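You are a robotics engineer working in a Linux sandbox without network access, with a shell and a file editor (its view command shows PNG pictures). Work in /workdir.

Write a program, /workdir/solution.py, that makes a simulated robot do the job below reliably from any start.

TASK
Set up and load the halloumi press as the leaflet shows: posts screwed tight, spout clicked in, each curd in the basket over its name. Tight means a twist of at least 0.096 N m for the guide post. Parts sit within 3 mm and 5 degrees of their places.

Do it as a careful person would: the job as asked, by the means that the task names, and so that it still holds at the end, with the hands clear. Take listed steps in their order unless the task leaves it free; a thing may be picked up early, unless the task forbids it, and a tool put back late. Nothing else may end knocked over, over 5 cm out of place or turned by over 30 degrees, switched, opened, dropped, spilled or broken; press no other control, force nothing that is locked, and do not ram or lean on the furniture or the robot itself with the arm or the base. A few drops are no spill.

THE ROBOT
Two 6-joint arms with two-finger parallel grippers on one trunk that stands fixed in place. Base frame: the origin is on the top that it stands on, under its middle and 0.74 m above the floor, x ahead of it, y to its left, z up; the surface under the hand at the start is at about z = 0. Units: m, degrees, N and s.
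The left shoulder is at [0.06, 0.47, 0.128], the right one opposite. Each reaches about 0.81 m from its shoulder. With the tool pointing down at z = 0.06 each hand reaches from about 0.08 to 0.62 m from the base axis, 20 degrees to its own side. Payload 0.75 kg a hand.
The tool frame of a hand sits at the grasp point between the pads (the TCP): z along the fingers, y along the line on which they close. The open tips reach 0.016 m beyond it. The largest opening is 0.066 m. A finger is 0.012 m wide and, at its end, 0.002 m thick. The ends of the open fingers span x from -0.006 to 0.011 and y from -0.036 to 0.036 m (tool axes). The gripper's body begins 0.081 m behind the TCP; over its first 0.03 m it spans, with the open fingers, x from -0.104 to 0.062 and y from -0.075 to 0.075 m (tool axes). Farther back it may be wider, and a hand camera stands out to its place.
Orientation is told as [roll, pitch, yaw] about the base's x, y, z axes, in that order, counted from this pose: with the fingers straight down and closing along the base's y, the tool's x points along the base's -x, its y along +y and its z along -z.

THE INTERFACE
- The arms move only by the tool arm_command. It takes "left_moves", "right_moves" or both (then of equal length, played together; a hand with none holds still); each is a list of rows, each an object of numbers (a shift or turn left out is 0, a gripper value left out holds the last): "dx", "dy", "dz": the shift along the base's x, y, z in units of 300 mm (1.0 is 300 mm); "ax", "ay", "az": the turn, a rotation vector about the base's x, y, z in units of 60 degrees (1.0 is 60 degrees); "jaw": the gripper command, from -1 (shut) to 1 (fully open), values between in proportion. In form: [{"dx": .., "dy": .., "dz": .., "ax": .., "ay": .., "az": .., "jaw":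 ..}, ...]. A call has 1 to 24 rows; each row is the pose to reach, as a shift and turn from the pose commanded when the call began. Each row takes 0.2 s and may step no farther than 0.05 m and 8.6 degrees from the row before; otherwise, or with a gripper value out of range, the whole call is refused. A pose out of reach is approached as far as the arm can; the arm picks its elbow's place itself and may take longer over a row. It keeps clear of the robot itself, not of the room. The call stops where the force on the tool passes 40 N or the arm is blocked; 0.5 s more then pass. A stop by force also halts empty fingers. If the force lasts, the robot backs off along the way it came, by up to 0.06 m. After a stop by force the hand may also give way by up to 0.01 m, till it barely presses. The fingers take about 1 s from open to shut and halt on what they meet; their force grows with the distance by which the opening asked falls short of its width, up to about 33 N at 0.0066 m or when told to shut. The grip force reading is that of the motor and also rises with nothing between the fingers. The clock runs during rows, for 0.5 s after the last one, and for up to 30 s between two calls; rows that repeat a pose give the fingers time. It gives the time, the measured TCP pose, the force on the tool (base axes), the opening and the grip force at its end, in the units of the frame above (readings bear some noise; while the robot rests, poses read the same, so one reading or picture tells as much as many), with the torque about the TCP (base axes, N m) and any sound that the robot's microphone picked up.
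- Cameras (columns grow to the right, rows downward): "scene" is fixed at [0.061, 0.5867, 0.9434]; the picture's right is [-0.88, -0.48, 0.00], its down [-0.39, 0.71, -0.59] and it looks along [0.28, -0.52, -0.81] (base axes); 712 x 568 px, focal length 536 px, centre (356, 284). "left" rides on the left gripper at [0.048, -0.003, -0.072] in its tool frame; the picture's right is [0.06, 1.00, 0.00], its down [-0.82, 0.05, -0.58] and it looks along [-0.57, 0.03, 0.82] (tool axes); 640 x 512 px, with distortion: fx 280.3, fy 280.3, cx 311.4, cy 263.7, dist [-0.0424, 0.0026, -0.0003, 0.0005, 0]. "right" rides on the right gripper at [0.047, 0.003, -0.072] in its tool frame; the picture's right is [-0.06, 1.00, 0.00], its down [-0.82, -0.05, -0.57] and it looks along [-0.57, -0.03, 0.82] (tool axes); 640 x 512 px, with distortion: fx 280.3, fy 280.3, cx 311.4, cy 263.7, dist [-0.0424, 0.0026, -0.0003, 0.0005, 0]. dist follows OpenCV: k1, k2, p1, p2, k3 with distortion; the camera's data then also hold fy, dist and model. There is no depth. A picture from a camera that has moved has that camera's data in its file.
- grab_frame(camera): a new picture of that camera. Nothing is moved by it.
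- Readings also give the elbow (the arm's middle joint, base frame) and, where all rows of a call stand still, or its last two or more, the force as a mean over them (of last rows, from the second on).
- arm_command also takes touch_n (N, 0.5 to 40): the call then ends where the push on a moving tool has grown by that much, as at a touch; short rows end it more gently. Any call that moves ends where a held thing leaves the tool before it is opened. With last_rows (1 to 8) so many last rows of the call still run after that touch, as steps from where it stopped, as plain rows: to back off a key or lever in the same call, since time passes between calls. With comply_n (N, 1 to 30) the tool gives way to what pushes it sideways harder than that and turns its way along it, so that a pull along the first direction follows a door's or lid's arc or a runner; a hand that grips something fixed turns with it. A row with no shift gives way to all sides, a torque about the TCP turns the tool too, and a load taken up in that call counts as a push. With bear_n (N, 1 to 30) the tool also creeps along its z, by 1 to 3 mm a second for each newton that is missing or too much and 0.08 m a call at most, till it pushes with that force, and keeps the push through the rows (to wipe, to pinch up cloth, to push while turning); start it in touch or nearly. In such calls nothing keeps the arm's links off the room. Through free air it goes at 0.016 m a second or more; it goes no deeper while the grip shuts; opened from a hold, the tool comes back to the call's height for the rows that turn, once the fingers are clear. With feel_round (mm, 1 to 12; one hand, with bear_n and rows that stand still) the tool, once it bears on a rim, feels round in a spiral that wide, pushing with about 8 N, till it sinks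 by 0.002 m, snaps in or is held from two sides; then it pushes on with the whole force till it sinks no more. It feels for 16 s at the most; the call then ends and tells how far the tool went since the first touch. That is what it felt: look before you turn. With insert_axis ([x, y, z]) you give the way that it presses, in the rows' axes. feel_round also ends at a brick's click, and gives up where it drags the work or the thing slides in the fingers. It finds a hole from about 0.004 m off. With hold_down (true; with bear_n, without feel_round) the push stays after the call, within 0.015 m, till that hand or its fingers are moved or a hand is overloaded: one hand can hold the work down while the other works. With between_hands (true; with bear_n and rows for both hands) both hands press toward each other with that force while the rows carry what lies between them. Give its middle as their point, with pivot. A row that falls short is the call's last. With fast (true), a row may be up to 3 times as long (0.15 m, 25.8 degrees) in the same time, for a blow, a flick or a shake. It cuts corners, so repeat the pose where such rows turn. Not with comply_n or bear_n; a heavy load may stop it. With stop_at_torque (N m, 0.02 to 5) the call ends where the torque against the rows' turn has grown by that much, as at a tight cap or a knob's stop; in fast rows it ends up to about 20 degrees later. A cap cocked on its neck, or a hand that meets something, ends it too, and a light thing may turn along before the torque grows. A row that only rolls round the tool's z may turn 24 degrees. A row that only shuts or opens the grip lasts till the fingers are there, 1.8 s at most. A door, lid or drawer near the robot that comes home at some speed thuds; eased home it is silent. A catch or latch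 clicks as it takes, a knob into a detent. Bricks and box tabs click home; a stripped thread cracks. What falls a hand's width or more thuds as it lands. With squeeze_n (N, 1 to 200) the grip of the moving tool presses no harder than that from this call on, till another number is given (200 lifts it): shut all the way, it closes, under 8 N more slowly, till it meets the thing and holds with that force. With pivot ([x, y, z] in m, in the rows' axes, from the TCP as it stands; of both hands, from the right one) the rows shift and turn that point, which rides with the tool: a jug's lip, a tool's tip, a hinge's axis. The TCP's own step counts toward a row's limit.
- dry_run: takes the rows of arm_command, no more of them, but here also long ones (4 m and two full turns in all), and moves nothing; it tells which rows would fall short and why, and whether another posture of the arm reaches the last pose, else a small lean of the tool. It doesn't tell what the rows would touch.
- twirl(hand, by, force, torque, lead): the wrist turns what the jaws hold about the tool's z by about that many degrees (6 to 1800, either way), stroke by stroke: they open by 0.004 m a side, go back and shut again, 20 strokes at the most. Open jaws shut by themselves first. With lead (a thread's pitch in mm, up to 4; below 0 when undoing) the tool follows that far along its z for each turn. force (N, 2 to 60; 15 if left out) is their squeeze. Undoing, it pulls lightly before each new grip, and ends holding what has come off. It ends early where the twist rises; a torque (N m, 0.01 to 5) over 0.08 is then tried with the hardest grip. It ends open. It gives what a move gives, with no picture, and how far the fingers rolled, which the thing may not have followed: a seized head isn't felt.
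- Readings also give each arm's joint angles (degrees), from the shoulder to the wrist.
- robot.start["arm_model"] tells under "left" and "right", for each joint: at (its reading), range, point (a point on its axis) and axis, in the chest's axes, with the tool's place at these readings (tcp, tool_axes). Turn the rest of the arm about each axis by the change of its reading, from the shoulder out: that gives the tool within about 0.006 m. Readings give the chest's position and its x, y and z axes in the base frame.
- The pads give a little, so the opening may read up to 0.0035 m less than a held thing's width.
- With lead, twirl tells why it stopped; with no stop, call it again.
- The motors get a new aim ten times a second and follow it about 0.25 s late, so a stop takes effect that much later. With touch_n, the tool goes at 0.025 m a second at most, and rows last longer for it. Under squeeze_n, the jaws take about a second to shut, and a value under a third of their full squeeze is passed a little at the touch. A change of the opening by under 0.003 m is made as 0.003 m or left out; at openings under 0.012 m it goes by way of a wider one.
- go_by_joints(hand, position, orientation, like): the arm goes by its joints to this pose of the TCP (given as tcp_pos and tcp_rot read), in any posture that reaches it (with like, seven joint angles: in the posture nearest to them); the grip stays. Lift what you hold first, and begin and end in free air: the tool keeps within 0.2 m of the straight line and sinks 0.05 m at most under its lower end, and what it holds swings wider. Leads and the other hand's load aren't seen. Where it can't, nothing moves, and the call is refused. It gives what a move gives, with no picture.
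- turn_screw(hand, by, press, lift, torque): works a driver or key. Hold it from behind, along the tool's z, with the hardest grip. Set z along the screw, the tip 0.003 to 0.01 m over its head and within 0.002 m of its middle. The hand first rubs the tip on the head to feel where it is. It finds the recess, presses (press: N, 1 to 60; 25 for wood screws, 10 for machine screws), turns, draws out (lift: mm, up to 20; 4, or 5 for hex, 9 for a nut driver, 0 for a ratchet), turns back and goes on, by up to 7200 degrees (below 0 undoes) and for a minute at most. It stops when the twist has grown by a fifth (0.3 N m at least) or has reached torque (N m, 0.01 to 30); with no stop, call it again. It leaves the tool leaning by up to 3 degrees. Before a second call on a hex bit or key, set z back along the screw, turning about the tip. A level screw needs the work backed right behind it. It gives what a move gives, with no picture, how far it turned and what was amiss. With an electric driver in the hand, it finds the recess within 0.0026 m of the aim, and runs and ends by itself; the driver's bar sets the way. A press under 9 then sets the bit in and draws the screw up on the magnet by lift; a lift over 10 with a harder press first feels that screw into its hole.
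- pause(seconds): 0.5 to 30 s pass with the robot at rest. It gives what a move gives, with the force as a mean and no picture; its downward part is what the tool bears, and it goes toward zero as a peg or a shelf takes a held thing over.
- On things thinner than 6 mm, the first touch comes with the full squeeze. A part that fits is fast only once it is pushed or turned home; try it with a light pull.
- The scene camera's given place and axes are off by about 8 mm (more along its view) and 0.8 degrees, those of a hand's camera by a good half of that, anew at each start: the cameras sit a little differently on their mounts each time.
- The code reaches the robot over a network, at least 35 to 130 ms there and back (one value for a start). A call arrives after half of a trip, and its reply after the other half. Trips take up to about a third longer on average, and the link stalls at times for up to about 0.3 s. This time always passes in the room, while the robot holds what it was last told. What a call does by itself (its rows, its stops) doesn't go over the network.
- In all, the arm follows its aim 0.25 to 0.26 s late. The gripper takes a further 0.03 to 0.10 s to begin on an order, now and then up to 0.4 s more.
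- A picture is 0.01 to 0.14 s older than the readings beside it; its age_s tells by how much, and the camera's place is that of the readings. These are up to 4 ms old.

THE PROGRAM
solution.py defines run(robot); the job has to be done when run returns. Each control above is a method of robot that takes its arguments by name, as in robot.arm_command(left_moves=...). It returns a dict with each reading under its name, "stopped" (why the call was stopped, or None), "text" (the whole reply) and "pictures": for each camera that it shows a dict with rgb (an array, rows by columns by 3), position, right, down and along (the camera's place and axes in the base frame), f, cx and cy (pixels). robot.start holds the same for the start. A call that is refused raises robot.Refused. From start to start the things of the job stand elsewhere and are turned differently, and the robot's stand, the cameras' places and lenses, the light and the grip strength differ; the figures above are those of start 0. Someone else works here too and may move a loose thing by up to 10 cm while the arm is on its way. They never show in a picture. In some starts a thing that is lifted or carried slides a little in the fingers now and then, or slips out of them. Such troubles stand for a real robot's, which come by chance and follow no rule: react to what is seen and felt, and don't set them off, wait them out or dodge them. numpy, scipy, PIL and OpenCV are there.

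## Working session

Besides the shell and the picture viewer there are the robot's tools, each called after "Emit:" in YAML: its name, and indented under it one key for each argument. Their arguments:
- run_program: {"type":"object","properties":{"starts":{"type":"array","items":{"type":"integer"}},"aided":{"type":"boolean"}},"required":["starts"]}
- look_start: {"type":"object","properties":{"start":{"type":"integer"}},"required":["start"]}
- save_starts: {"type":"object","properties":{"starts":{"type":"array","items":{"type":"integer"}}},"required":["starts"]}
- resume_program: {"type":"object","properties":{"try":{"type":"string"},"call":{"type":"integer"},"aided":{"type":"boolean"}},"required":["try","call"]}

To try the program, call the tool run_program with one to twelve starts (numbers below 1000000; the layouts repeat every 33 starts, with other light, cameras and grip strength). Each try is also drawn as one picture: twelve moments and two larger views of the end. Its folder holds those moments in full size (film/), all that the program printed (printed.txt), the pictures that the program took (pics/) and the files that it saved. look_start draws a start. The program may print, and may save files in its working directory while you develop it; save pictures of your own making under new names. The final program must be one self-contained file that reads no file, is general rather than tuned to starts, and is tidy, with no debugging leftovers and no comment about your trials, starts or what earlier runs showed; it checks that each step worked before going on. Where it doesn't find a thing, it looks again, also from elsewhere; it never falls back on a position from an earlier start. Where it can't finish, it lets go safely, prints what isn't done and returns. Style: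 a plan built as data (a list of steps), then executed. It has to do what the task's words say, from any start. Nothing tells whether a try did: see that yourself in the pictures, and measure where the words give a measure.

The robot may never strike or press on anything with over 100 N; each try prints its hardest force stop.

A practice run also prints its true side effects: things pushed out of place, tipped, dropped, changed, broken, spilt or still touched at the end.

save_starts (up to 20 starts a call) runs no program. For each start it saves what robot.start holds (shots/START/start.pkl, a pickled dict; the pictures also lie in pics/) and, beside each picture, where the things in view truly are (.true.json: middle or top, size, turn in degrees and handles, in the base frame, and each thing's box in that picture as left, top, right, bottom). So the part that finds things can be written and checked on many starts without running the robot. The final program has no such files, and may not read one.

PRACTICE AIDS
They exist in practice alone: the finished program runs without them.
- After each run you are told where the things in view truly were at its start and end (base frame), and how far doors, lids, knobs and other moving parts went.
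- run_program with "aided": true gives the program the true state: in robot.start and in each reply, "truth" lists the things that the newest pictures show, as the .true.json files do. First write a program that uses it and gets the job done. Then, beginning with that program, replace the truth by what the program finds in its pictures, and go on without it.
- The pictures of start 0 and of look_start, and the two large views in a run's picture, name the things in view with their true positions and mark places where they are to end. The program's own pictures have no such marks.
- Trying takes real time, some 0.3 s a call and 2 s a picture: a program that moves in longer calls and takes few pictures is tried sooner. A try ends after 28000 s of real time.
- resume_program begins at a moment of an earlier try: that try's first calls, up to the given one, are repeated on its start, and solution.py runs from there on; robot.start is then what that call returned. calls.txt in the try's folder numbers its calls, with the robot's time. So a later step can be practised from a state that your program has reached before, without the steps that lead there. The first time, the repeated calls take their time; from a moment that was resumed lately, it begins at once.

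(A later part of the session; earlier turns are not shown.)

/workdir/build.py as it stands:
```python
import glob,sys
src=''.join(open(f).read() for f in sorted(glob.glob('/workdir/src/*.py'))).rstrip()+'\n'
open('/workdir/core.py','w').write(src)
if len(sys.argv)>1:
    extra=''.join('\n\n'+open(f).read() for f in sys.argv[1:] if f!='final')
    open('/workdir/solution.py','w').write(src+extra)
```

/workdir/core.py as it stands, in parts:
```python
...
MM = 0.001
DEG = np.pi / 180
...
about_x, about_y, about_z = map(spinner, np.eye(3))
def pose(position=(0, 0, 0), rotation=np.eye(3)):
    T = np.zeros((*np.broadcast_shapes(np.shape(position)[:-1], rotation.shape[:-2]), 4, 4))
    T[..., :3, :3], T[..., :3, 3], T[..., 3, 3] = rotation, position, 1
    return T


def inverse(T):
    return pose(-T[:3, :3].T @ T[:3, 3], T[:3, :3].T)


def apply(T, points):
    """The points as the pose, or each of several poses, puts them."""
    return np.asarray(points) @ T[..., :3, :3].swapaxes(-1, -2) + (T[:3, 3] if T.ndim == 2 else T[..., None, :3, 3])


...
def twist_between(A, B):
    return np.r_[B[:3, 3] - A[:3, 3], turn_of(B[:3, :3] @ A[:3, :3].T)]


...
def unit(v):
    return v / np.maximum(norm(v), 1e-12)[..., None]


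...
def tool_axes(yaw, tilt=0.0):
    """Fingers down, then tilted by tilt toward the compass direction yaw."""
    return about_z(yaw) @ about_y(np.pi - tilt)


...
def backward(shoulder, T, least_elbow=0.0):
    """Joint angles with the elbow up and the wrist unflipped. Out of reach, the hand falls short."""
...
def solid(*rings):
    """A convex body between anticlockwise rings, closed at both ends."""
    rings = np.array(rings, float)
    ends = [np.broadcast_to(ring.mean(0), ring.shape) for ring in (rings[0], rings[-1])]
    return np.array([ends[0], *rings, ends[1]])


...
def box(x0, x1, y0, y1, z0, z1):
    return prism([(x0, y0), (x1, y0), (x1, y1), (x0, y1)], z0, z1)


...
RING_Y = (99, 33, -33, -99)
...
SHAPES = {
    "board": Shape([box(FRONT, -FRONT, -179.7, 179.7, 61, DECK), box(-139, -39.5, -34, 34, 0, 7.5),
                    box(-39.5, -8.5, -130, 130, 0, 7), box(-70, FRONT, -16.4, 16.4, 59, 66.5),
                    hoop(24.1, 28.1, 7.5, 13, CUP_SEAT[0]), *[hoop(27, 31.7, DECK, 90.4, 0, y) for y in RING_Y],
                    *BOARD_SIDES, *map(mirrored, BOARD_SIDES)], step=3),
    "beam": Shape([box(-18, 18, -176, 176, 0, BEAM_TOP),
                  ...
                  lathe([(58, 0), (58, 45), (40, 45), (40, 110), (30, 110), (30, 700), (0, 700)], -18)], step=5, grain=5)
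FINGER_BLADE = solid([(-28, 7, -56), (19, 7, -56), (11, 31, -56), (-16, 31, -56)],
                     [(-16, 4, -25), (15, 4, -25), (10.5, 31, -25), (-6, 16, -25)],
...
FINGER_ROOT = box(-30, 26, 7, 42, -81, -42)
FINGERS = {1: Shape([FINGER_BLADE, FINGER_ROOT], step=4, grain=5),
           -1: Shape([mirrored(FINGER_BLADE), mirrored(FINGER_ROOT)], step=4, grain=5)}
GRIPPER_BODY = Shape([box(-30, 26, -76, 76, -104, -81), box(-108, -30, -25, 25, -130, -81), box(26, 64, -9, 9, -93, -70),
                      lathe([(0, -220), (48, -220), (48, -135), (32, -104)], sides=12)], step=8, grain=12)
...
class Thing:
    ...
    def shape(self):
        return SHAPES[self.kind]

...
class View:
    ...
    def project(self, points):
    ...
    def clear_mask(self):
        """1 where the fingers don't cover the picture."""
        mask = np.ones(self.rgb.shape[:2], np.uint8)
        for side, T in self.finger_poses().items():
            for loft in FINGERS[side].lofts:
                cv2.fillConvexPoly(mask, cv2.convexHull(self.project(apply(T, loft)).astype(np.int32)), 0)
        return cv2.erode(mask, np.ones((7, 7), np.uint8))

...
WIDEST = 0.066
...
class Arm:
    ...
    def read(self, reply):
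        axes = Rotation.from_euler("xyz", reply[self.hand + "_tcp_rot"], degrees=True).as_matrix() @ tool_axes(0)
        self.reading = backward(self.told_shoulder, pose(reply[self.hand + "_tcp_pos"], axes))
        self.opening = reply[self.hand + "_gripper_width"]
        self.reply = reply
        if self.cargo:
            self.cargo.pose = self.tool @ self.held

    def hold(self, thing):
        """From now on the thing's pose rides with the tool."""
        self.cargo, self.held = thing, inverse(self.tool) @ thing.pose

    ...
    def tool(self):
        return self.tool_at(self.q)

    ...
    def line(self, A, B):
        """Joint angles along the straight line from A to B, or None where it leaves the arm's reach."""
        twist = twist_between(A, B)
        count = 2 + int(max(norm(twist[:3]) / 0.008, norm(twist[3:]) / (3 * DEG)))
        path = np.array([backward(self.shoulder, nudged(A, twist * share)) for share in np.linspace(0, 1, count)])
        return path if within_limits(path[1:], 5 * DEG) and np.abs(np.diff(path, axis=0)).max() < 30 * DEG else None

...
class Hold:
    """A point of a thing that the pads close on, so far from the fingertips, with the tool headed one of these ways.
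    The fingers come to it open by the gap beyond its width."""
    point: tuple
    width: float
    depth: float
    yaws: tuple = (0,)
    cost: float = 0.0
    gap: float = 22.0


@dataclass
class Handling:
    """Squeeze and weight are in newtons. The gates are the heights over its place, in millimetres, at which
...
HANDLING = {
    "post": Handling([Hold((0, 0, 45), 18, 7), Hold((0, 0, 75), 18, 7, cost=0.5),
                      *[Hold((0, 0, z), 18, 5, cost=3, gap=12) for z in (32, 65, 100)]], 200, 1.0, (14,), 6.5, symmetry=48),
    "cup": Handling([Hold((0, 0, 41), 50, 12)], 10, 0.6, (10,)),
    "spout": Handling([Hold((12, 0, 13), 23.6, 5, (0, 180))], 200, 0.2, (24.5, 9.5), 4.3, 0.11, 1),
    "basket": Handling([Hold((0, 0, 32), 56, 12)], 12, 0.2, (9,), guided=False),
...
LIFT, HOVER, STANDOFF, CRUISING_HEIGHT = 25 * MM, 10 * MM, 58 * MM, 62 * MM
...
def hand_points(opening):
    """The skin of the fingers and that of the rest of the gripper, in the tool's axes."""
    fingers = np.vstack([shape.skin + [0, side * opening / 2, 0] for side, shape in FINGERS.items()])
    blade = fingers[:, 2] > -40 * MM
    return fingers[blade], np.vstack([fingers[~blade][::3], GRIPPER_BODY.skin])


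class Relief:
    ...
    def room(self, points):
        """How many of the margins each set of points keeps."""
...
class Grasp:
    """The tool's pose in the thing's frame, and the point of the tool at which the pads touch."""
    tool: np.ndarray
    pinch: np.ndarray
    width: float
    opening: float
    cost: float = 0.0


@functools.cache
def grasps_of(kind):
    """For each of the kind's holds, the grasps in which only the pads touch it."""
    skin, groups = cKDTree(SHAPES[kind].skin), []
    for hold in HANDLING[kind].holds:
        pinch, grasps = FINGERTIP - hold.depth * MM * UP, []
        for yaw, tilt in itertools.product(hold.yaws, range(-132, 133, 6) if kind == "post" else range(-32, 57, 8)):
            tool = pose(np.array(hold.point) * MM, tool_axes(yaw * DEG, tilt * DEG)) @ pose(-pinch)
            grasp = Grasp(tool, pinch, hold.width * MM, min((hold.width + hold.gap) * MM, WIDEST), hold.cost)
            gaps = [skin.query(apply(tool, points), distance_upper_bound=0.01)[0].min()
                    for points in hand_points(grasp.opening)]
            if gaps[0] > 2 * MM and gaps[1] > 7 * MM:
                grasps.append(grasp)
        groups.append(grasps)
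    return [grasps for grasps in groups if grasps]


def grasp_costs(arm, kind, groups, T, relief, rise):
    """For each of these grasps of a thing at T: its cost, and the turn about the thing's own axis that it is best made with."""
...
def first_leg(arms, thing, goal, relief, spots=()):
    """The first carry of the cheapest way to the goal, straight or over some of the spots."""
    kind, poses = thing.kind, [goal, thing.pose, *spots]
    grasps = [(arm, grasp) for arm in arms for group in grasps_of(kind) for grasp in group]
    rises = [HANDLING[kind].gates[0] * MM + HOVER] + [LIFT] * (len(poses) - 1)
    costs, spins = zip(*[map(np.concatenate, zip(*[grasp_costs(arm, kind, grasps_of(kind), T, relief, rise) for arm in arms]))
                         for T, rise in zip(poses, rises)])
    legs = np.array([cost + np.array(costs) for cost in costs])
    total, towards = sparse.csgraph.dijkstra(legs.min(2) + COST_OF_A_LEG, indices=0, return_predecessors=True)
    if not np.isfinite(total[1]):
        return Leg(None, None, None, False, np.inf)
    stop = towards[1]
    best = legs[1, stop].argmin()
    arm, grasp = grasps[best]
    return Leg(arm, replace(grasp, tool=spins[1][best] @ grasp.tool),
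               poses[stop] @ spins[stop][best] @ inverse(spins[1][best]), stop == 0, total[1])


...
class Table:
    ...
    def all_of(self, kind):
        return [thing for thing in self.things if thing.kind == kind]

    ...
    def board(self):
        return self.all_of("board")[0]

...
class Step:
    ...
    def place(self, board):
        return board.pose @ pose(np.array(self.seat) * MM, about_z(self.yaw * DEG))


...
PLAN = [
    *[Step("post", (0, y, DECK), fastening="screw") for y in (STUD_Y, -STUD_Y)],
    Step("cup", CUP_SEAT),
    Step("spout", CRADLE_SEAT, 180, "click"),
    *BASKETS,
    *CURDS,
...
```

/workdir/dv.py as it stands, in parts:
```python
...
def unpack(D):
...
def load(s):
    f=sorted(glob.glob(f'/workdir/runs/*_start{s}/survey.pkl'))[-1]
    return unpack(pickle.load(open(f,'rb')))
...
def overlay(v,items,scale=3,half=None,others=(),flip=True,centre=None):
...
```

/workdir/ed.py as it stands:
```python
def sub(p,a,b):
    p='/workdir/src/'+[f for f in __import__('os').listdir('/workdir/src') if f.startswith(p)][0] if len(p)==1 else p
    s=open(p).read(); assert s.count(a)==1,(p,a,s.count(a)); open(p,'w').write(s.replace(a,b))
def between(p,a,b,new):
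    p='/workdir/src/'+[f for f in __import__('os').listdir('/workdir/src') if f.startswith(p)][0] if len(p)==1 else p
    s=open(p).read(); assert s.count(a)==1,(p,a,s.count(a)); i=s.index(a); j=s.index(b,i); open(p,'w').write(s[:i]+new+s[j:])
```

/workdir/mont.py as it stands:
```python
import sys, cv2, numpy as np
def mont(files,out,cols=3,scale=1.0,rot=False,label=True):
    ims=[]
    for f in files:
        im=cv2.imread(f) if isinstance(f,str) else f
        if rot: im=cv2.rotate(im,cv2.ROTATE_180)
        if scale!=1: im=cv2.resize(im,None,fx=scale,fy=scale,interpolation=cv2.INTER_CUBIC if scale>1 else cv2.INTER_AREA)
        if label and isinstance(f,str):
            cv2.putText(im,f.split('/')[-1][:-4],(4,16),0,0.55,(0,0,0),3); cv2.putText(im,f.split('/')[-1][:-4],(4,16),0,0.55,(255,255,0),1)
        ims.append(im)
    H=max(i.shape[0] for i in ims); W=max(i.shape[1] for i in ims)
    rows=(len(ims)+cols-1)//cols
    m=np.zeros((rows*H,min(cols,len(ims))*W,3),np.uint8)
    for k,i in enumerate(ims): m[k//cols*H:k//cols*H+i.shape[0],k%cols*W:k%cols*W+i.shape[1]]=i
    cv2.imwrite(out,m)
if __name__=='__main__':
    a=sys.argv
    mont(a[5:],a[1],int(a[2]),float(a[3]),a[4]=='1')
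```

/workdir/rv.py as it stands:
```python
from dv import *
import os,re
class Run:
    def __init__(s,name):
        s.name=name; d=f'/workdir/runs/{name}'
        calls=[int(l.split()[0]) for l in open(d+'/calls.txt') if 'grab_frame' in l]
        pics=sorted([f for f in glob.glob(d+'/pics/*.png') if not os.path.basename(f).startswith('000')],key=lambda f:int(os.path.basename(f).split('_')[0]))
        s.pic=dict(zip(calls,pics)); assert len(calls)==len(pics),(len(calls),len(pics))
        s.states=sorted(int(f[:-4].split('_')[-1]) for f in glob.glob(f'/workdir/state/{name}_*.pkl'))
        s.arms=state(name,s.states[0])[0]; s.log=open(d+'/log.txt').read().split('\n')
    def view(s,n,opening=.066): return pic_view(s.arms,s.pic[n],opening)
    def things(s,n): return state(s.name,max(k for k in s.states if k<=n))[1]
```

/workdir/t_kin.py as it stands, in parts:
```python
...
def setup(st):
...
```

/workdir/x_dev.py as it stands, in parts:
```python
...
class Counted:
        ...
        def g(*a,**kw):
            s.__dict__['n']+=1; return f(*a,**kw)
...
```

View /workdir/v/m.png

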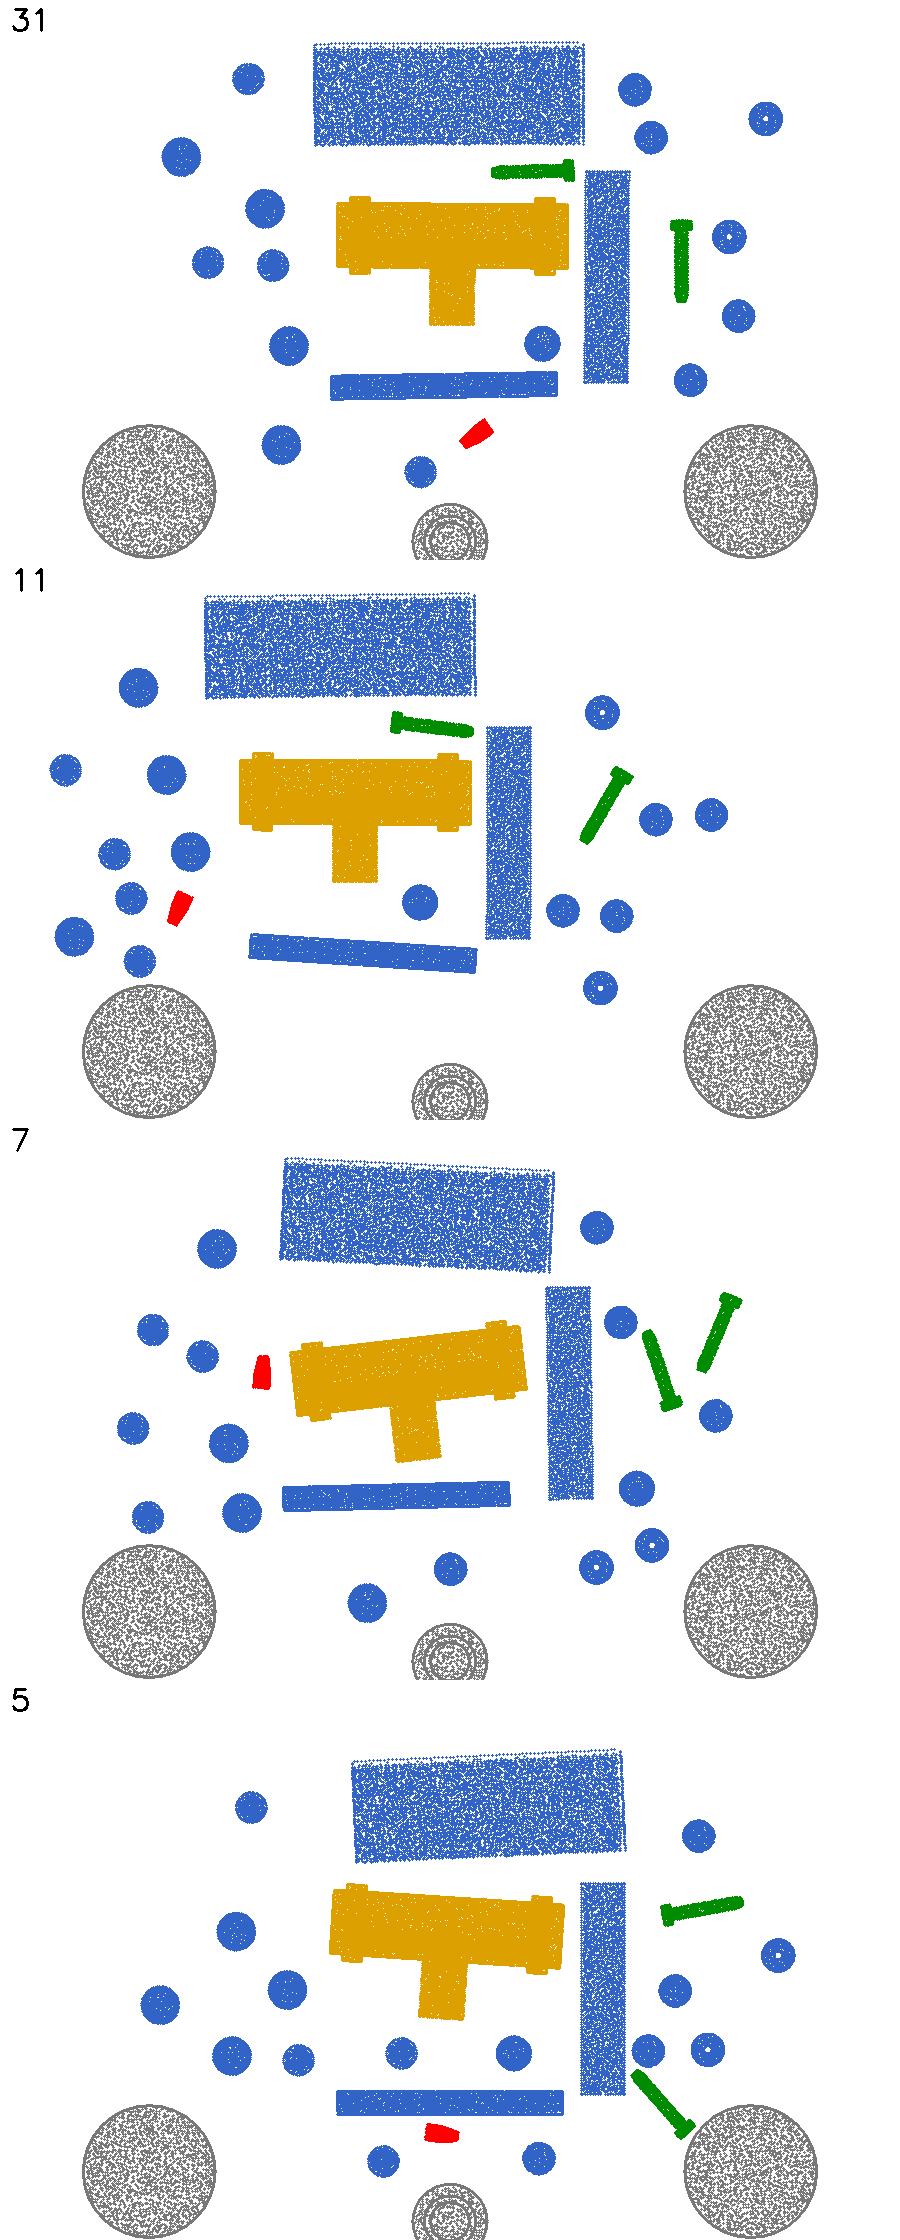

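```bash
cd /workdir && cat t_grip.py; ls runs/025_start4; cat v/kin.txt
```

```text
from dv import *
D=pickle.load(open('runs/025_start4/gripper.pkl','rb')); A,V=unpack(D); ims=[]
for v,T in zip(V,D['tools']):
    c=v.project(apply(T,np.array([[0,0,-0.08]])))[0]
    items=[(GRIPPER_BODY,T)]
    v.rgb=(255*(v.rgb/255.)**0.6).astype(np.uint8)
    ims.append(overlay(v,items,scale=1.45,half=140,centre=c,flip=False))
mont(ims,'v/m.png',4)
calls.txt
film
film.png
gripper.pkl
names.pkl
pics
printed.txt
solution.py
survey.pkl
```

```bash
cd /workdir && cat > t_grip.py <<'EOF'
from dv import *
import sys
D=pickle.load(open('runs/025_start4/gripper.pkl','rb')); A,V=unpack(D); ims=[]; print(len(V),D.keys())
for i,(v,T) in enumerate(zip(V,D['tools'])):
    c=v.project(apply(T,np.array([[0,0,-0.05]])))[0]
    print(i,apply(inverse(T),v.eye)*1e3)
    items=[(FINGERS[s],T@pose((0,s*.033,0))) for s in (1,-1)]
    v.rgb=(255*(v.rgb/255.)**0.55).astype(np.uint8)
    ims.append(overlay(v,items,scale=2.2,half=110,centre=c,flip=False))
mont(ims,'v/m.png',4)
EOF
python3 t_grip.py
```

```text
7 dict_keys(['arms', 'views', 'tools'])
0 [-340.62    2.54  -73.53]
1 [-242.13 -241.42  -82.22]
2 [  -3.15 -341.29  -73.43]
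3 [ 240.58 -241.96  -80.3 ]
4 [341.45   4.23 -78.58]
5 [-133.03   -1.53  313.11]
6 [  -4.04 -136.05  313.89]
```

View /workdir/v/m.png

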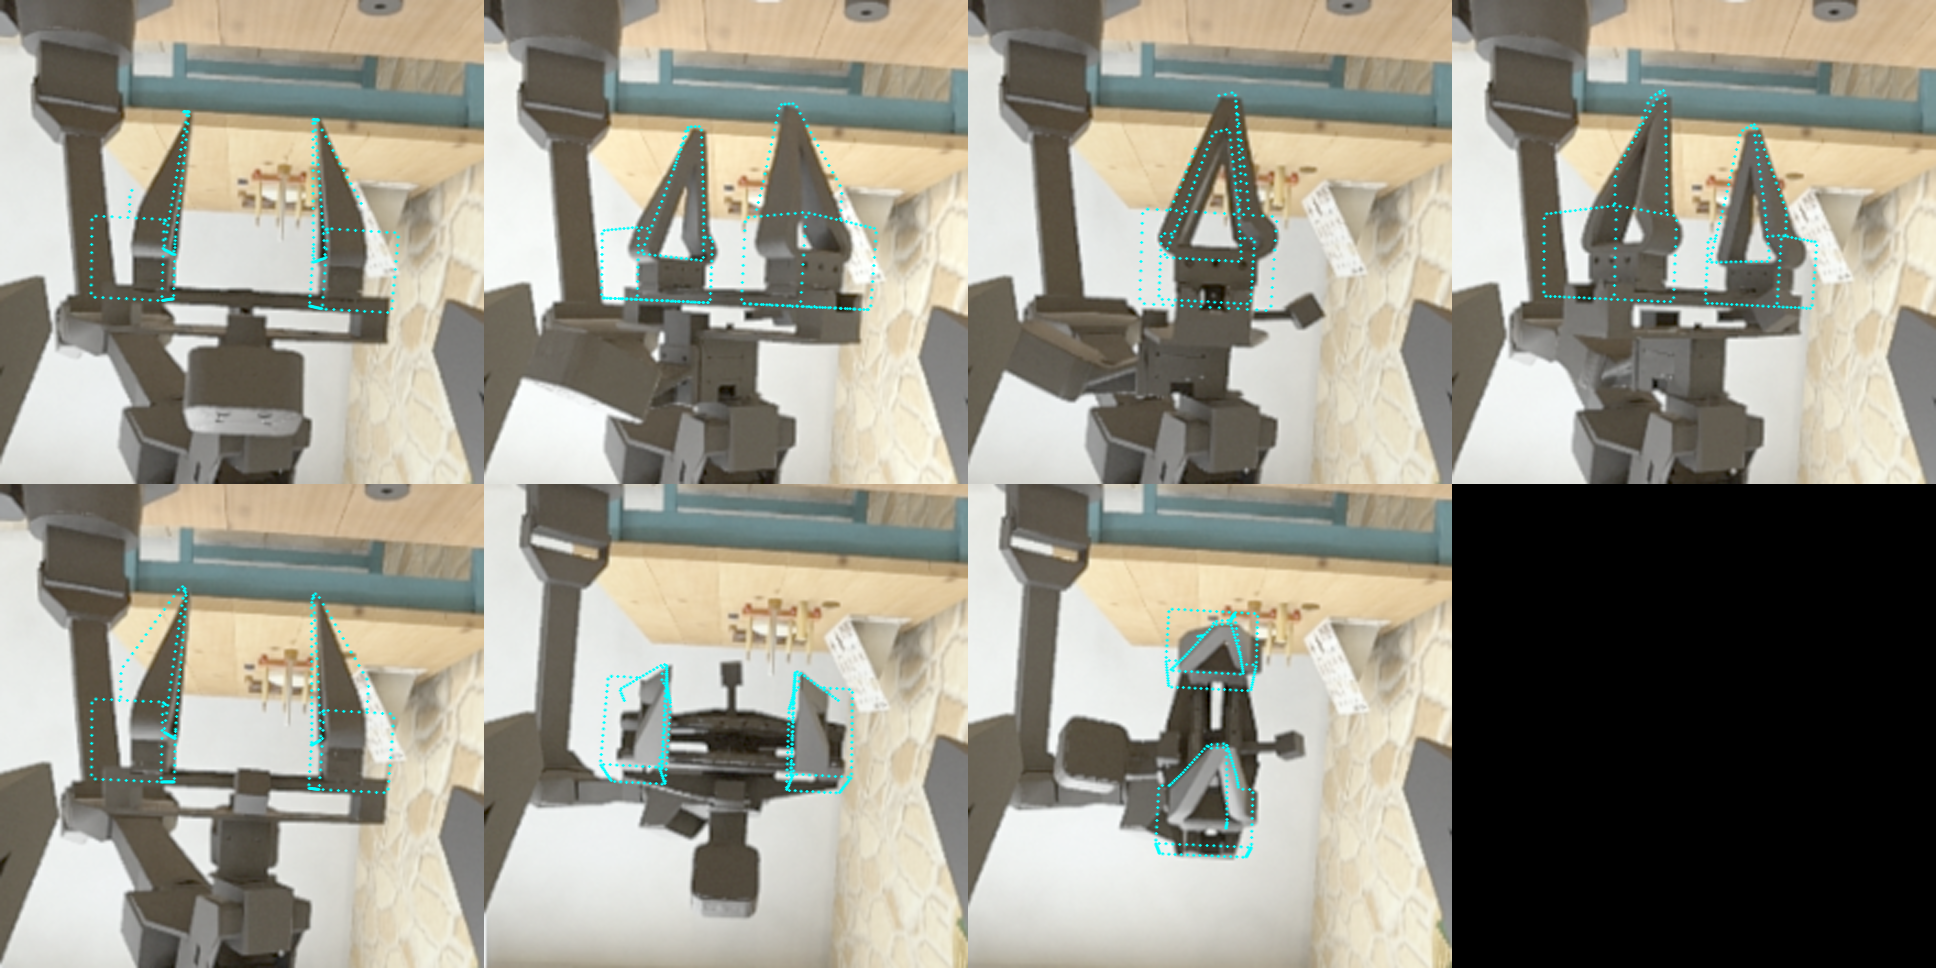

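```bash
cd /workdir && cat > t_grip2.py <<'EOF'
from dv import *
D=pickle.load(open('runs/025_start4/gripper.pkl','rb')); A,V=unpack(D); ims=[]
S=5
def rect(i,axis,at,lo,hi):
    v,T=V[i],D['tools'][i]
    u,z=np.meshgrid(np.arange(lo,hi,1/S),np.arange(25,-150,-1/S))
    P=np.dstack([np.full(u.shape,at),u,z] if axis=='x' else [u,np.full(u.shape,at),z])*MM
    im=cv2.remap((255*(v.rgb/255.)**0.55).astype(np.uint8),v.project(apply(T,P)).astype(np.float32),None,cv2.INTER_CUBIC)[:,:,::-1].copy()
    o=im.copy()
    for a in range(-140,141,10):
        if lo<a<hi: cv2.line(o,(int((a-lo)*S),0),(int((a-lo)*S),im.shape[0]),(0,0,255) if a%50==0 else (255,255,0),1); cv2.putText(im,str(a),(int((a-lo)*S)-10,12),0,.4,(0,0,255)) if a%20==0 else 0
        if a<25: cv2.line(o,(0,int((25-a)*S)),(im.shape[1],int((25-a)*S)),(0,0,255) if a%50==0 else (255,255,0),1); cv2.putText(im,str(a),(0,int((25-a)*S)-2),0,.4,(0,0,255))
    return cv2.addWeighted(im,.72,o,.28,0)
cv2.imwrite('v/m.png',np.hstack([rect(4,'x',10,-85,85),rect(2,'y',-45,-60,70)]))
EOF
python3 t_grip2.py
```

```text
(no output)
```

View /workdir/v/m.png

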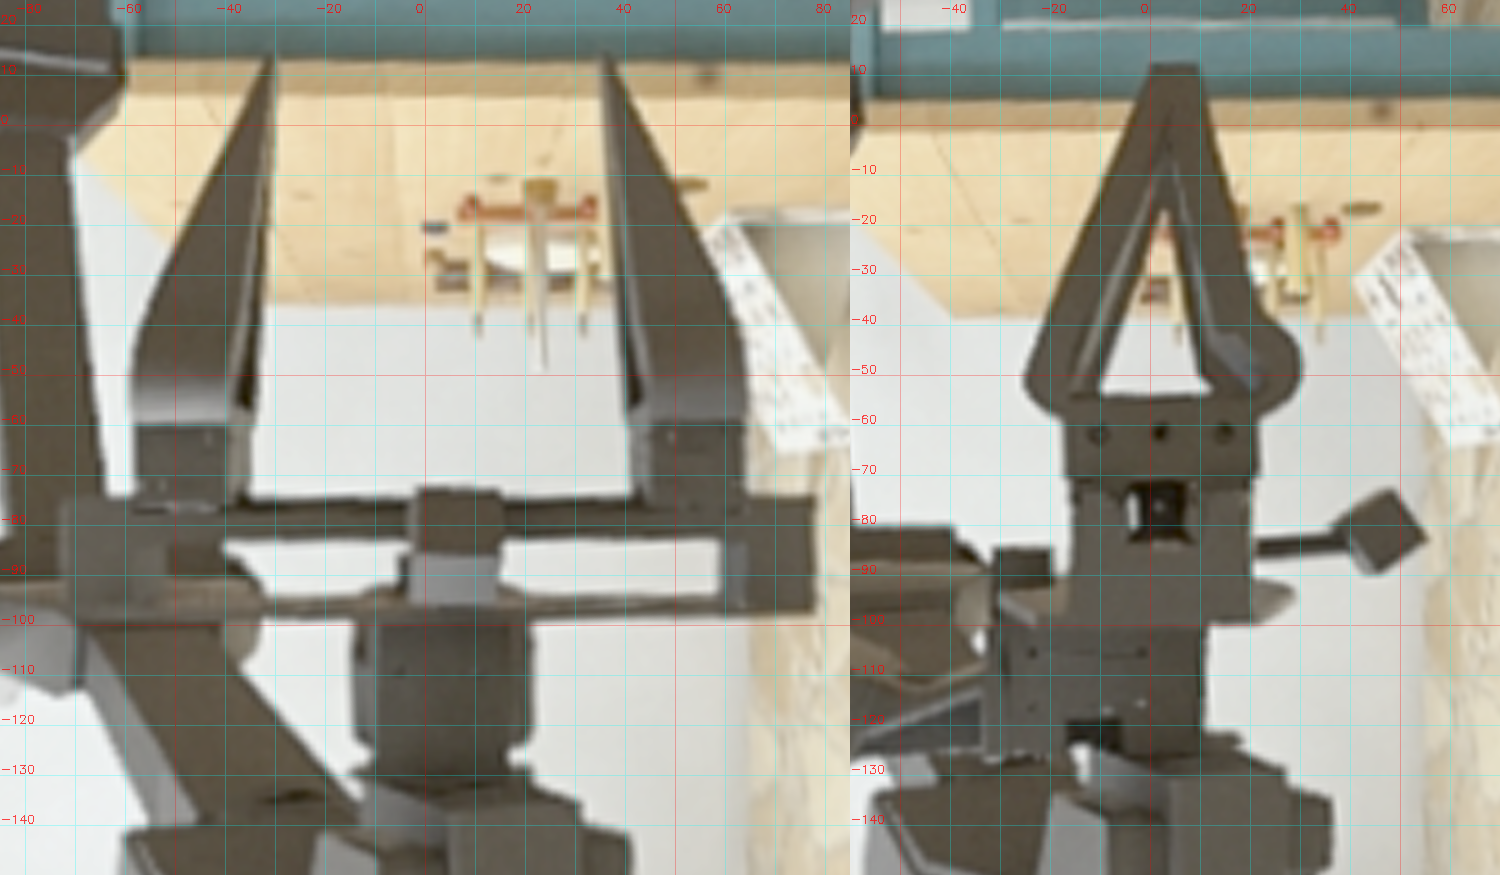

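```bash
cd /workdir && cat ed.py; cat v/kin.txt; cat > t_mask.py <<'EOF'
from rv import *
import sys
R=Run('030_start22'); F=[]
with open('runs/030_start22/fits.pkl','rb') as f:
    while True:
        try: F.append(pickle.load(f))
        except EOFError: break
ims=[]; seen=set()
for r in F:
    v0=r['views'][0]; key=(v0['hand'],round(v0['opening']*40))
    if key in seen or len(ims)>=6: continue
    seen.add(key); v=R.view(v0['call'],v0['opening'])
    im=(255*(v.rgb/255.)**0.5).astype(np.uint8)[:,:,::-1].copy()
    cs,_=cv2.findContours(1-v.clear_mask(),cv2.RETR_LIST,cv2.CHAIN_APPROX_NONE); cv2.drawContours(im,cs,-1,(0,0,255),1)
    ims.append(im)
mont(ims,'v/m.png',3)
EOF
python3 - <<'EOF'
from ed import *
between('b','FINGER_BLADE = ','FINGERS = ','''FINGER_BLADE = solid([(-28, 5, -56), (22, 5, -56), (22, 28.5, -56), (-28, 28.5, -56)],
                     [(-25, 4, -42), (20, 4, -42), (20, 28, -42), (-25, 28, -42)],
                     [(-2, 0, 15.4), (7, 0, 17.9), (7, 2, 17.9), (-2, 2, 15.4)])
FINGER_ROOT = box(-20, 27, 7, 29, -76, -42)
''')
sub('b','box(-30, 26, -76, 76, -104, -81), box(-108','box(-22, 22, -76, 76, -100, -76), box(-108')
EOF
python3 build.py; python3 t_mask.py
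```

```text
def sub(p,a,b):
    p='/workdir/src/'+[f for f in __import__('os').listdir('/workdir/src') if f.startswith(p)][0] if len(p)==1 else p
    s=open(p).read(); assert s.count(a)==1,(p,a,s.count(a)); open(p,'w').write(s.replace(a,b))
def between(p,a,b,new):
    p='/workdir/src/'+[f for f in __import__('os').listdir('/workdir/src') if f.startswith(p)][0] if len(p)==1 else p
    s=open(p).read(); assert s.count(a)==1,(p,a,s.count(a)); i=s.index(a); j=s.index(b,i); open(p,'w').write(s[:i]+new+s[j:])
12 29s [751] post:R33/60(10)screwL0/240 post:R4/96(11)screwR0/240 spou:L24/24(6) beam:R32/32(9)
13 47s [743] post:R4/4(13)>[0.03 -0.21]>L46/48(7)screwL0/240 post:R10/84(9)screwR40/120 spou:L16/16(6) curd:R0/0(13)>[0.30 -0.08]>L48/48(9) beam:L32/32(9)
```

View /workdir/v/m.png

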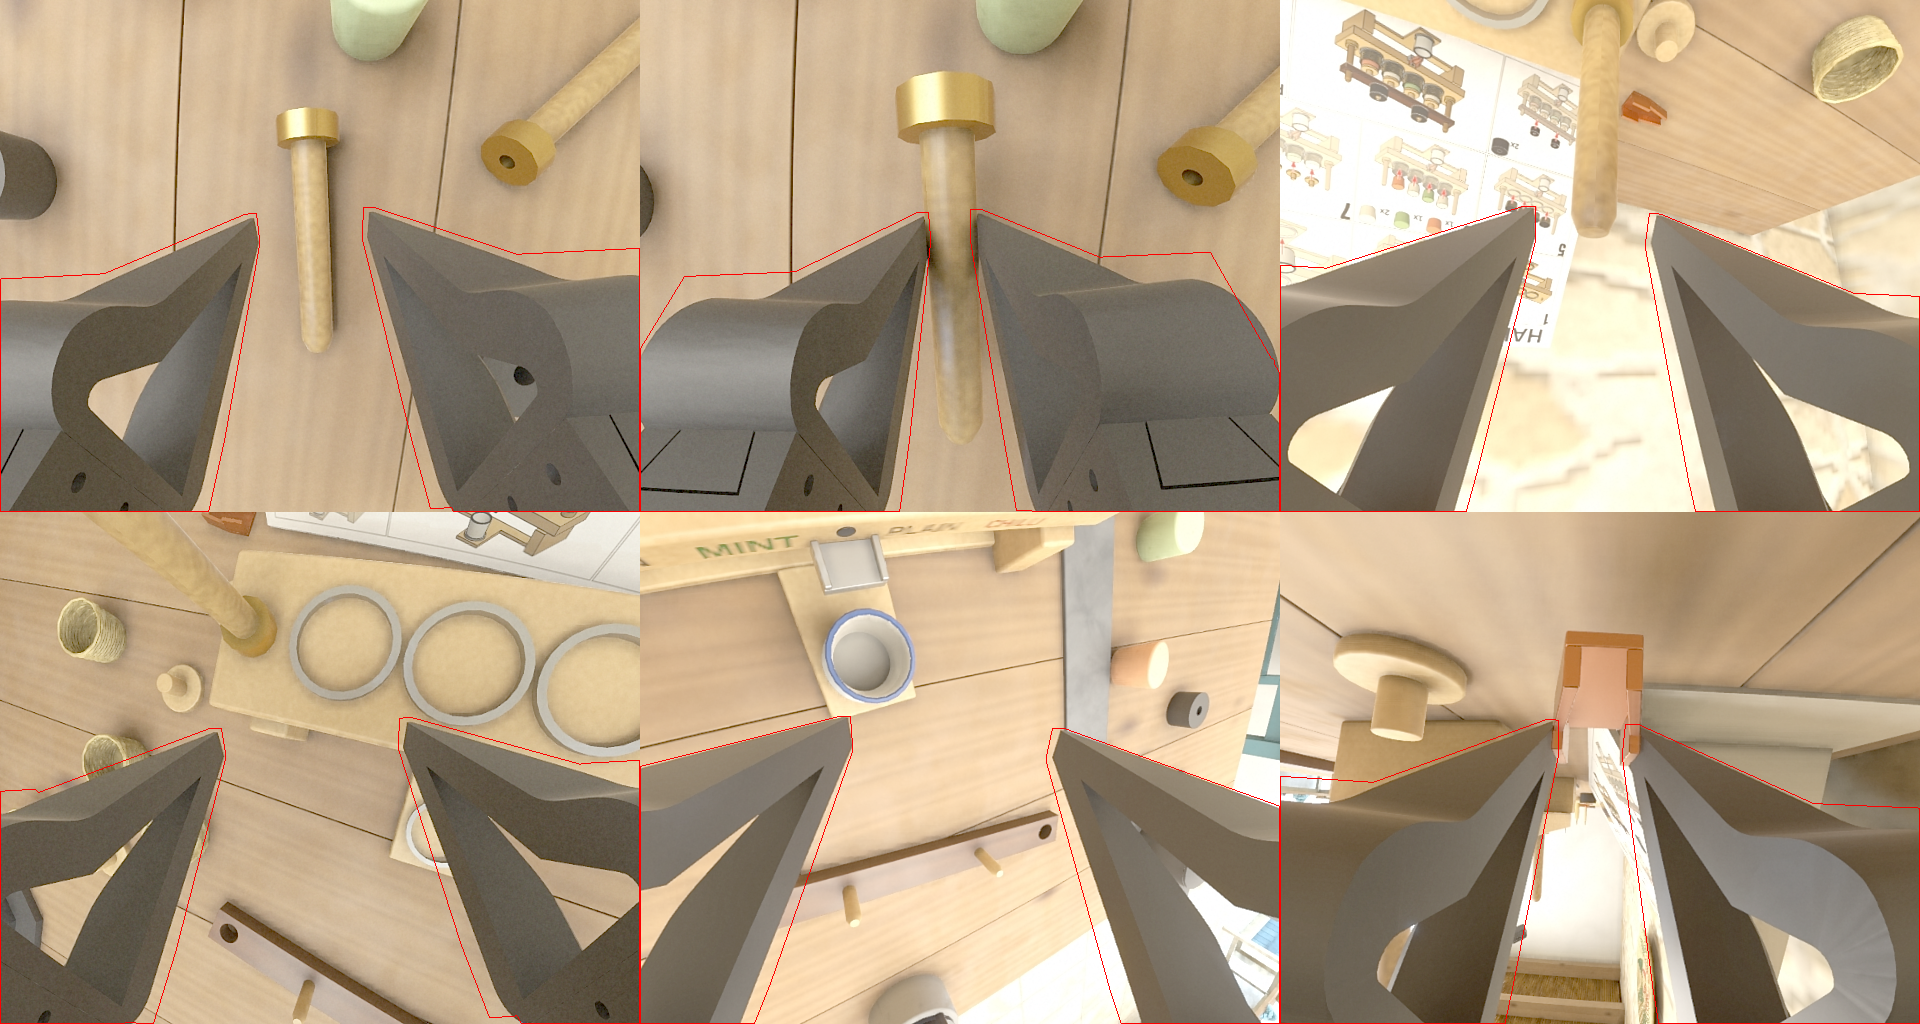

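```bash
cd /workdir && python3 - <<'EOF'
from ed import *
sub('b','[(-25, 4, -42), (20, 4, -42), (20, 28, -42), (-25, 28, -42)]','[(-25, 4, -42), (21.5, 4, -42), (21.5, 28, -42), (-25, 28, -42)]')
sub('g','"spout": Handling([Hold((12, 0, 13), 23.6, 5, (0, 180))],','"spout": Handling([Hold((12, 0, 13), 23.6, 5, (0, 180)), Hold((12, 0, 13), 23.6, 5, (0, 180), 3, 11)],')
EOF
python3 build.py; cat > t_why.py <<'EOF'
from t_kin import *
st,kind=int(sys.argv[1]),sys.argv[2]
s=setup(st)
if kind!='post':
    for t,step in zip(s.all_of('post'),PLAN): t.pose=step.place(s.board); t.placed=True
    t=s.all_of('cup')[0]; t.pose=PLAN[2].place(s.board); t.placed=True
for t in s.all_of(kind):
    relief=s.relief(t)
    for arm in s.arms:
        G=[g for gr in grasps_of(kind) for g in gr]
        c,sp=grasp_costs(arm,kind,grasps_of(kind),t.pose,relief,LIFT)
        for i in c.argsort()[:4]:
            if np.isfinite(c[i]):
                T=t.pose@sp[i]@G[i].tool; q=backward(arm.shoulder,T); f,b=hand_points(G[i].opening)
                print(st,t.centre*1e3,arm.hand,'cost %.1f'%c[i],'pinch',apply(G[i].tool,G[i].pinch)*1e3,'open %.0f'%(G[i].opening*1e3),'z',T[:3,2],'y',T[:3,1],'q',np.round(q/DEG),'room',relief.room(apply(T[None],f)),relief.room(apply(T[None],b)))
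EOF
for a in "31 post" "11 post" "7 spout" "5 spout"; do python3 t_why.py $a; done; cat v/kin.txt
```

```text
31 [ 419.7  -361.78   11.75] right cost 0.3 pinch [ 0.  0. 45.] open 40 z [-0.15 -0.   -0.99] y [-0.  1.  0.] q [ 15.  23. 100.   2.  66.  13.] room [3] [5]
31 [ 419.7  -361.78   11.75] right cost 0.4 pinch [ 0.  0. 45.] open 40 z [-0.25 -0.   -0.97] y [-0.  1.  0.] q [14. 27. 94.  4. 73. 12.] room [3] [5]
31 [ 419.7  -361.78   11.75] right cost 0.9 pinch [ 0.  0. 45.] open 40 z [-0.35 -0.   -0.94] y [-0.  1.  0.] q [13. 31. 89.  5. 81. 12.] room [3] [4]
31 [ 419.7  -361.78   11.75] right cost 1.0 pinch [ 0.  0. 45.] open 40 z [-0.04 -0.   -1.  ] y [-0.  1.  0.] q [ 16.  19. 105.   1.  58.  15.] room [2] [5]
31 [ 560.12 -129.28   11.63] right cost 7.2 pinch [ 0.  0. 32.] open 30 z [-0.02  0.55 -0.84] y [-1.   -0.03  0.  ] q [ 21.  46.  63.  35.  63. -84.] room [2] [2]
31 [ 560.12 -129.28   11.63] right cost 7.5 pinch [ 0.  0. 32.] open 30 z [-0.02  0.63 -0.78] y [-1.   -0.03  0.  ] q [ 20.  46.  66.  43.  62. -91.] room [2] [2]
31 [ 560.12 -129.28   11.63] right cost 11.0 pinch [ 0.  0. 32.] open 30 z [-0.01  0.46 -0.89] y [ 1.    0.03 -0.  ] q [ 23.  47.  60.  28.  65. 101.] room [1] [2]
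31 [ 560.12 -129.28   11.63] right cost 11.0 pinch [ 0.  0. 32.] open 30 z [-0.01  0.36 -0.93] y [ 1.    0.03 -0.  ] q [ 25.  48.  56.  21.  69. 107.] room [1] [2]
11 [ 442.49 -240.44   12.15] right cost 0.3 pinch [ 0.  0. 45.] open 40 z [-0.03  0.02 -1.  ] y [0.5  0.87 0.  ] q [28. 29. 90.  2. 63. 57.] room [3] [5]
11 [ 442.49 -240.44   12.15] right cost 0.3 pinch [ 0.  0. 45.] open 40 z [-0.03  0.02 -1.  ] y [-0.5  -0.87 -0.  ] q [  28.   28.   90.    2.   63. -123.] room [3] [5]
11 [ 442.49 -240.44   12.15] right cost 0.3 pinch [ 0.  0. 45.] open 40 z [ 0.06 -0.03 -1.  ] y [-0.5  -0.87 -0.  ] q [  31.   26.   94.   -4.   58. -117.] room [3] [5]
11 [ 442.49 -240.44   12.15] right cost 0.3 pinch [ 0.  0. 45.] open 40 z [ 0.06 -0.03 -1.  ] y [0.5  0.87 0.  ] q [30. 27. 93. -4. 59. 62.] room [3] [5]
11 [567.24  27.3   12.5 ] right cost 11.5 pinch [  0.   0. 100.] open 30 z [ 0.01  0.79 -0.61] y [-0.99  0.11  0.13] q [ 30.  61.  44.  55.  56. -74.] room [1] [3]
11 [567.24  27.3   12.5 ] right cost 13.2 pinch [  0.   0. 100.] open 30 z [-0.01  0.73 -0.69] y [-0.99  0.11  0.13] q [ 31.  64.  36.  45.  61. -65.] room [1] [3]
5 [118.22  12.5    8.  ] left cost 2.8 pinch [12.  0. 13.] open 35 z [-0.  0. -1.] y [ 0.99 -0.14 -0.  ] q [-82.  27.  92.  -0.  61.  16.] room [2] [4]
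5 [118.22  12.5    8.  ] left cost 2.8 pinch [12.  0. 13.] open 35 z [ 0.02  0.14 -0.99] y [ 0.99 -0.14 -0.  ] q [-83.  32.  84.   2.  72.  14.] room [2] [4]
5 [118.22  12.5    8.  ] left cost 3.9 pinch [12.  0. 13.] open 35 z [ 0.04  0.27 -0.96] y [ 0.99 -0.14 -0.  ] q [-84.  38.  75.   4.  83.  13.] room [2] [3]
5 [118.22  12.5    8.  ] left cost 4.2 pinch [12.  0. 13.] open 35 z [ 0.06  0.4  -0.91] y [ 0.99 -0.14 -0.  ] q [-85.  44.  65.   5.  95.  13.] room [2] [3]
5 [118.22  12.5    8.  ] right cost 3.9 pinch [12.  0. 13.] open 35 z [ 0.04  0.27 -0.96] y [-0.99  0.14  0.  ] q [83. 26. 95. -1. 43.  2.] room [2] [3]
5 [118.22  12.5    8.  ] right cost 4.6 pinch [12.  0. 13.] open 35 z [ 0.06  0.4  -0.91] y [-0.99  0.14  0.  ] q [ 83.  23. 103.  -1.  31.   2.] room [2] [3]
5 [118.22  12.5    8.  ] right cost 6.8 pinch [12.  0. 13.] open 35 z [-0.  0. -1.] y [-0.99  0.14  0.  ] q [83. 36. 76.  0. 68.  1.] room [1] [4]
5 [118.22  12.5    8.  ] right cost 6.8 pinch [12.  0. 13.] open 35 z [ 0.02  0.14 -0.99] y [-0.99  0.14  0.  ] q [83. 30. 86. -0. 56.  1.] room [1] [4]
12 29s [751] post:R33/60(10)screwL0/240 post:R4/96(11)screwR0/240 spou:L24/24(6) beam:R32/32(9)
13 47s [743] post:R4/4(13)>[0.03 -0.21]>L46/48(7)screwL0/240 post:R10/84(9)screwR40/120 spou:L16/16(6) curd:R0/0(13)>[0.30 -0.08]>L48/48(9) beam:L32/32(9)
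14 34s [767] post:R33/60(8)screwL30/120 post:R8/84(10)screwR0/240 spou:L40/40(10) beam:R24/24(8)
```

```bash
cd /workdir && python3 - <<'EOF'
from ed import *
sub('g','''    The fingers come to it open by the gap beyond its width."""''','''    The fingers come to it open by the gap beyond its width. A hold that sways about the thing's x is for moving it aside."""''')
sub('g','''    gap: float = 22.0
''','''    gap: float = 22.0
    sway: float = 0.0
''')
sub('g','''Handling([Hold((12, 0, 13), 23.6, 5, (0, 180)), Hold((12, 0, 13), 23.6, 5, (0, 180), 3, 11)], 200''','''Handling([Hold((12, 0, 13), 23.6, 5, (0, 180)),
                       *[Hold((12, 0, 13), 23.6, 5, (0, 180), 3, 11, sway) for sway in (0, -10, 10, -20, 20)]],
                      200''')
sub('g','''    opening: float
    cost: float = 0.0
''','''    opening: float
    cost: float
    square: bool
''')
sub('g','''            tool = pose(np.array(hold.point) * MM, tool_axes(yaw * DEG, tilt * DEG)) @ pose(-pinch)
            grasp = Grasp(tool, pinch, hold.width * MM, min((hold.width + hold.gap) * MM, WIDEST), hold.cost)
''','''            tool = pose(np.array(hold.point) * MM, about_x(hold.sway * DEG) @ tool_axes(yaw * DEG, tilt * DEG)) @ pose(-pinch)
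            grasp = Grasp(tool, pinch, hold.width * MM, min((hold.width + hold.gap) * MM, WIDEST), hold.cost, not hold.sway)
''')
sub('g','''    legs = np.array([cost + np.array(costs) for cost in costs])
''','''    costs[0][[not grasp.square for _, grasp in grasps]] = np.inf
    legs = np.array([cost + np.array(costs) for cost in costs])
''')
EOF
python3 build.py; python3 t_why.py 7 spout; python3 -c "
from core import *
for k in HANDLING: print(k,[len(g) for g in grasps_of(k)])"; cat v/kin.txt
```

```text
7 [434.   293.04   8.  ] left cost 6.0 pinch [12.  0. 13.] open 35 z [-0.3  -0.31 -0.9 ] y [ 0.07  0.94 -0.34] q [-15.  27.  96. -23.  72.   3.] room [2] [3]
7 [434.   293.04   8.  ] left cost 6.2 pinch [12.  0. 13.] open 35 z [-0.43 -0.28 -0.86] y [ 0.07  0.94 -0.34] q [-14.  33.  88. -23.  82.   2.] room [2] [3]
7 [434.   293.04   8.  ] left cost 7.3 pinch [12.  0. 13.] open 35 z [ 0.39 -0.19 -0.9 ] y [ 0.07  0.98 -0.17] q [-26.   8. 127.   1.  19. -25.] room [2] [3]
7 [434.   293.04   8.  ] left cost 7.8 pinch [12.  0. 13.] open 35 z [ 0.26 -0.19 -0.95] y [ 0.07  0.98 -0.17] q [-24.  10. 121.  -7.  30. -16.] room [2] [2]
post [40, 45, 32, 45, 44]
cup [12]
spout [24, 24, 24, 24, 24, 24]
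basket [12]
curd [12]
follower [12]
beam [17, 17, 18, 17, 17, 285, 285]
weight [12]
12 29s [751] post:R33/60(10)screwL0/240 post:R4/96(11)screwR0/240 spou:L24/24(6) beam:R32/32(9)
13 47s [743] post:R4/4(13)>[0.03 -0.21]>L46/48(7)screwL0/240 post:R10/84(9)screwR40/120 spou:L16/16(6) curd:R0/0(13)>[0.30 -0.08]>L48/48(9) beam:L32/32(9)
14 34s [767] post:R33/60(8)screwL30/120 post:R8/84(10)screwR0/240 spou:L40/40(10) beam:R24/24(8)
15 34s [744] post:R29/66(9)screwL30/120 post:R53/42(12)screwR0/240 spou:L32/32(10) beam:R24/24(8)
```

```bash
cd /workdir && cat > t_land.py <<'EOF'
from dv import *
import sys,re
def fits(name):
    F=[]
    with open(f'runs/{name}/fits.pkl','rb') as f:
        while True:
            try: F.append(pickle.load(f))
            except EOFError: return F
def nums(s): return np.array(list(map(float,re.findall(r'-?\d+\.?\d*',s))))
if __name__=='__main__':
  rows=[]
  for name in sys.argv[1:]:
    F=fits(name); L=open(f'runs/{name}/log.txt').read().split('\n'); cur=None; board=None
    for l in L:
        m=re.match(r'\[(\d+)\] (.*)',l)
        if not m: continue
        n,t=int(m[1]),m[2].strip()
        if 'final' in t and 'tilt' in t:
            cur=dict(kind=t.split()[0],goal=nums(t.split('->')[1]),tilt=nums(t.split('tilt')[1])[1],n=n,hand='left' in t,board=board)
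        elif cur and t.startswith('settle'): cur['miss']=nums(t.split('->')[1])[:6]
        elif cur and t.startswith('lower'): cur['h']=nums(t)[1]
        elif cur and t.startswith('grip'): cur['w']=nums(t)[:2]
        elif t.startswith('PLACE'):
            x=nums(t); board=x[7:10]
            if cur and cur['kind'] in('basket','curd','follower') and cur['board'] is not None:
                aim=[r for r in F if r['caller']=='aim' and cur['n']<r['n']<n][-1]; tool=aim['views'][0]['tool']
                H=[r for r in F if r['caller']=='fit_in_hand' and cur['n']<r['n']<n]
                b=cur['board']; g=about_z(-b[2]*DEG)[:2,:2]@(cur['goal'][:2]-b[:2]); g[1]-=min(RING_Y,key=lambda y:abs(y-g[1]))
                e=about_z(board[2]*DEG)[:2,:2]@(x[:2]-g)
                side=unit(tool[:2,1]); fwd=np.array([side[1],-side[0]]); fwd*=np.sign(fwd@tool[:2,2]) or 1
                A=np.array([fwd,side]); c=SHAPES[cur['kind']].centre
                sl=sum(np.r_[(apply(r['U'],c)-apply(r['T'],c))@r['views'][0]['tool'][:3,:3]*1e3,twist_between(r['T'],r['U'])[3:]@r['views'][0]['tool'][:3,:3]/DEG] for r in H)
                rows.append((cur['kind'],cur['tilt'],name[-2:],n,'L' if cur['hand'] else 'R','cam %+.0f'%np.sign(fwd@tool[:2,0]),'err',A@e,'z %.1f'%x[2],'miss',-A@cur['miss'][:2],'h %.1f'%(cur['h']),'slide',sl,'w',cur['w']))
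            cur=None
  np.set_printoptions(precision=1,formatter={'float':lambda x:'%4.1f'%x})
  for r in sorted(rows,key=lambda r:r[:2]): print(*r)
  for k in ('basket','curd','follower'):
    for lo,hi in((0,20),(20,35),(35,60)):
        E=np.array([r[7]-r[10] for r in rows if r[0]==k and lo<=r[1]<hi])
        if len(E): print(k,lo,hi,len(E),E.mean(0),E.std(0))
EOF
python3 t_land.py 030_start{22,23,25,26,27,29,30}
```

```text
Traceback (most recent call last):
  File "/workdir/t_land.py", line 26, in <module>
    aim=[r for r in F if r['caller']=='aim' and cur['n']<r['n']<n][-1]; tool=aim['views'][0]['tool']
        ~~~~~~~~~~~~~~~~~~~~~~~~~~~~~~~~~~~~~~~~~~~~~~~~~~~~~~~~~~^^^^
IndexError: list index out of range
```

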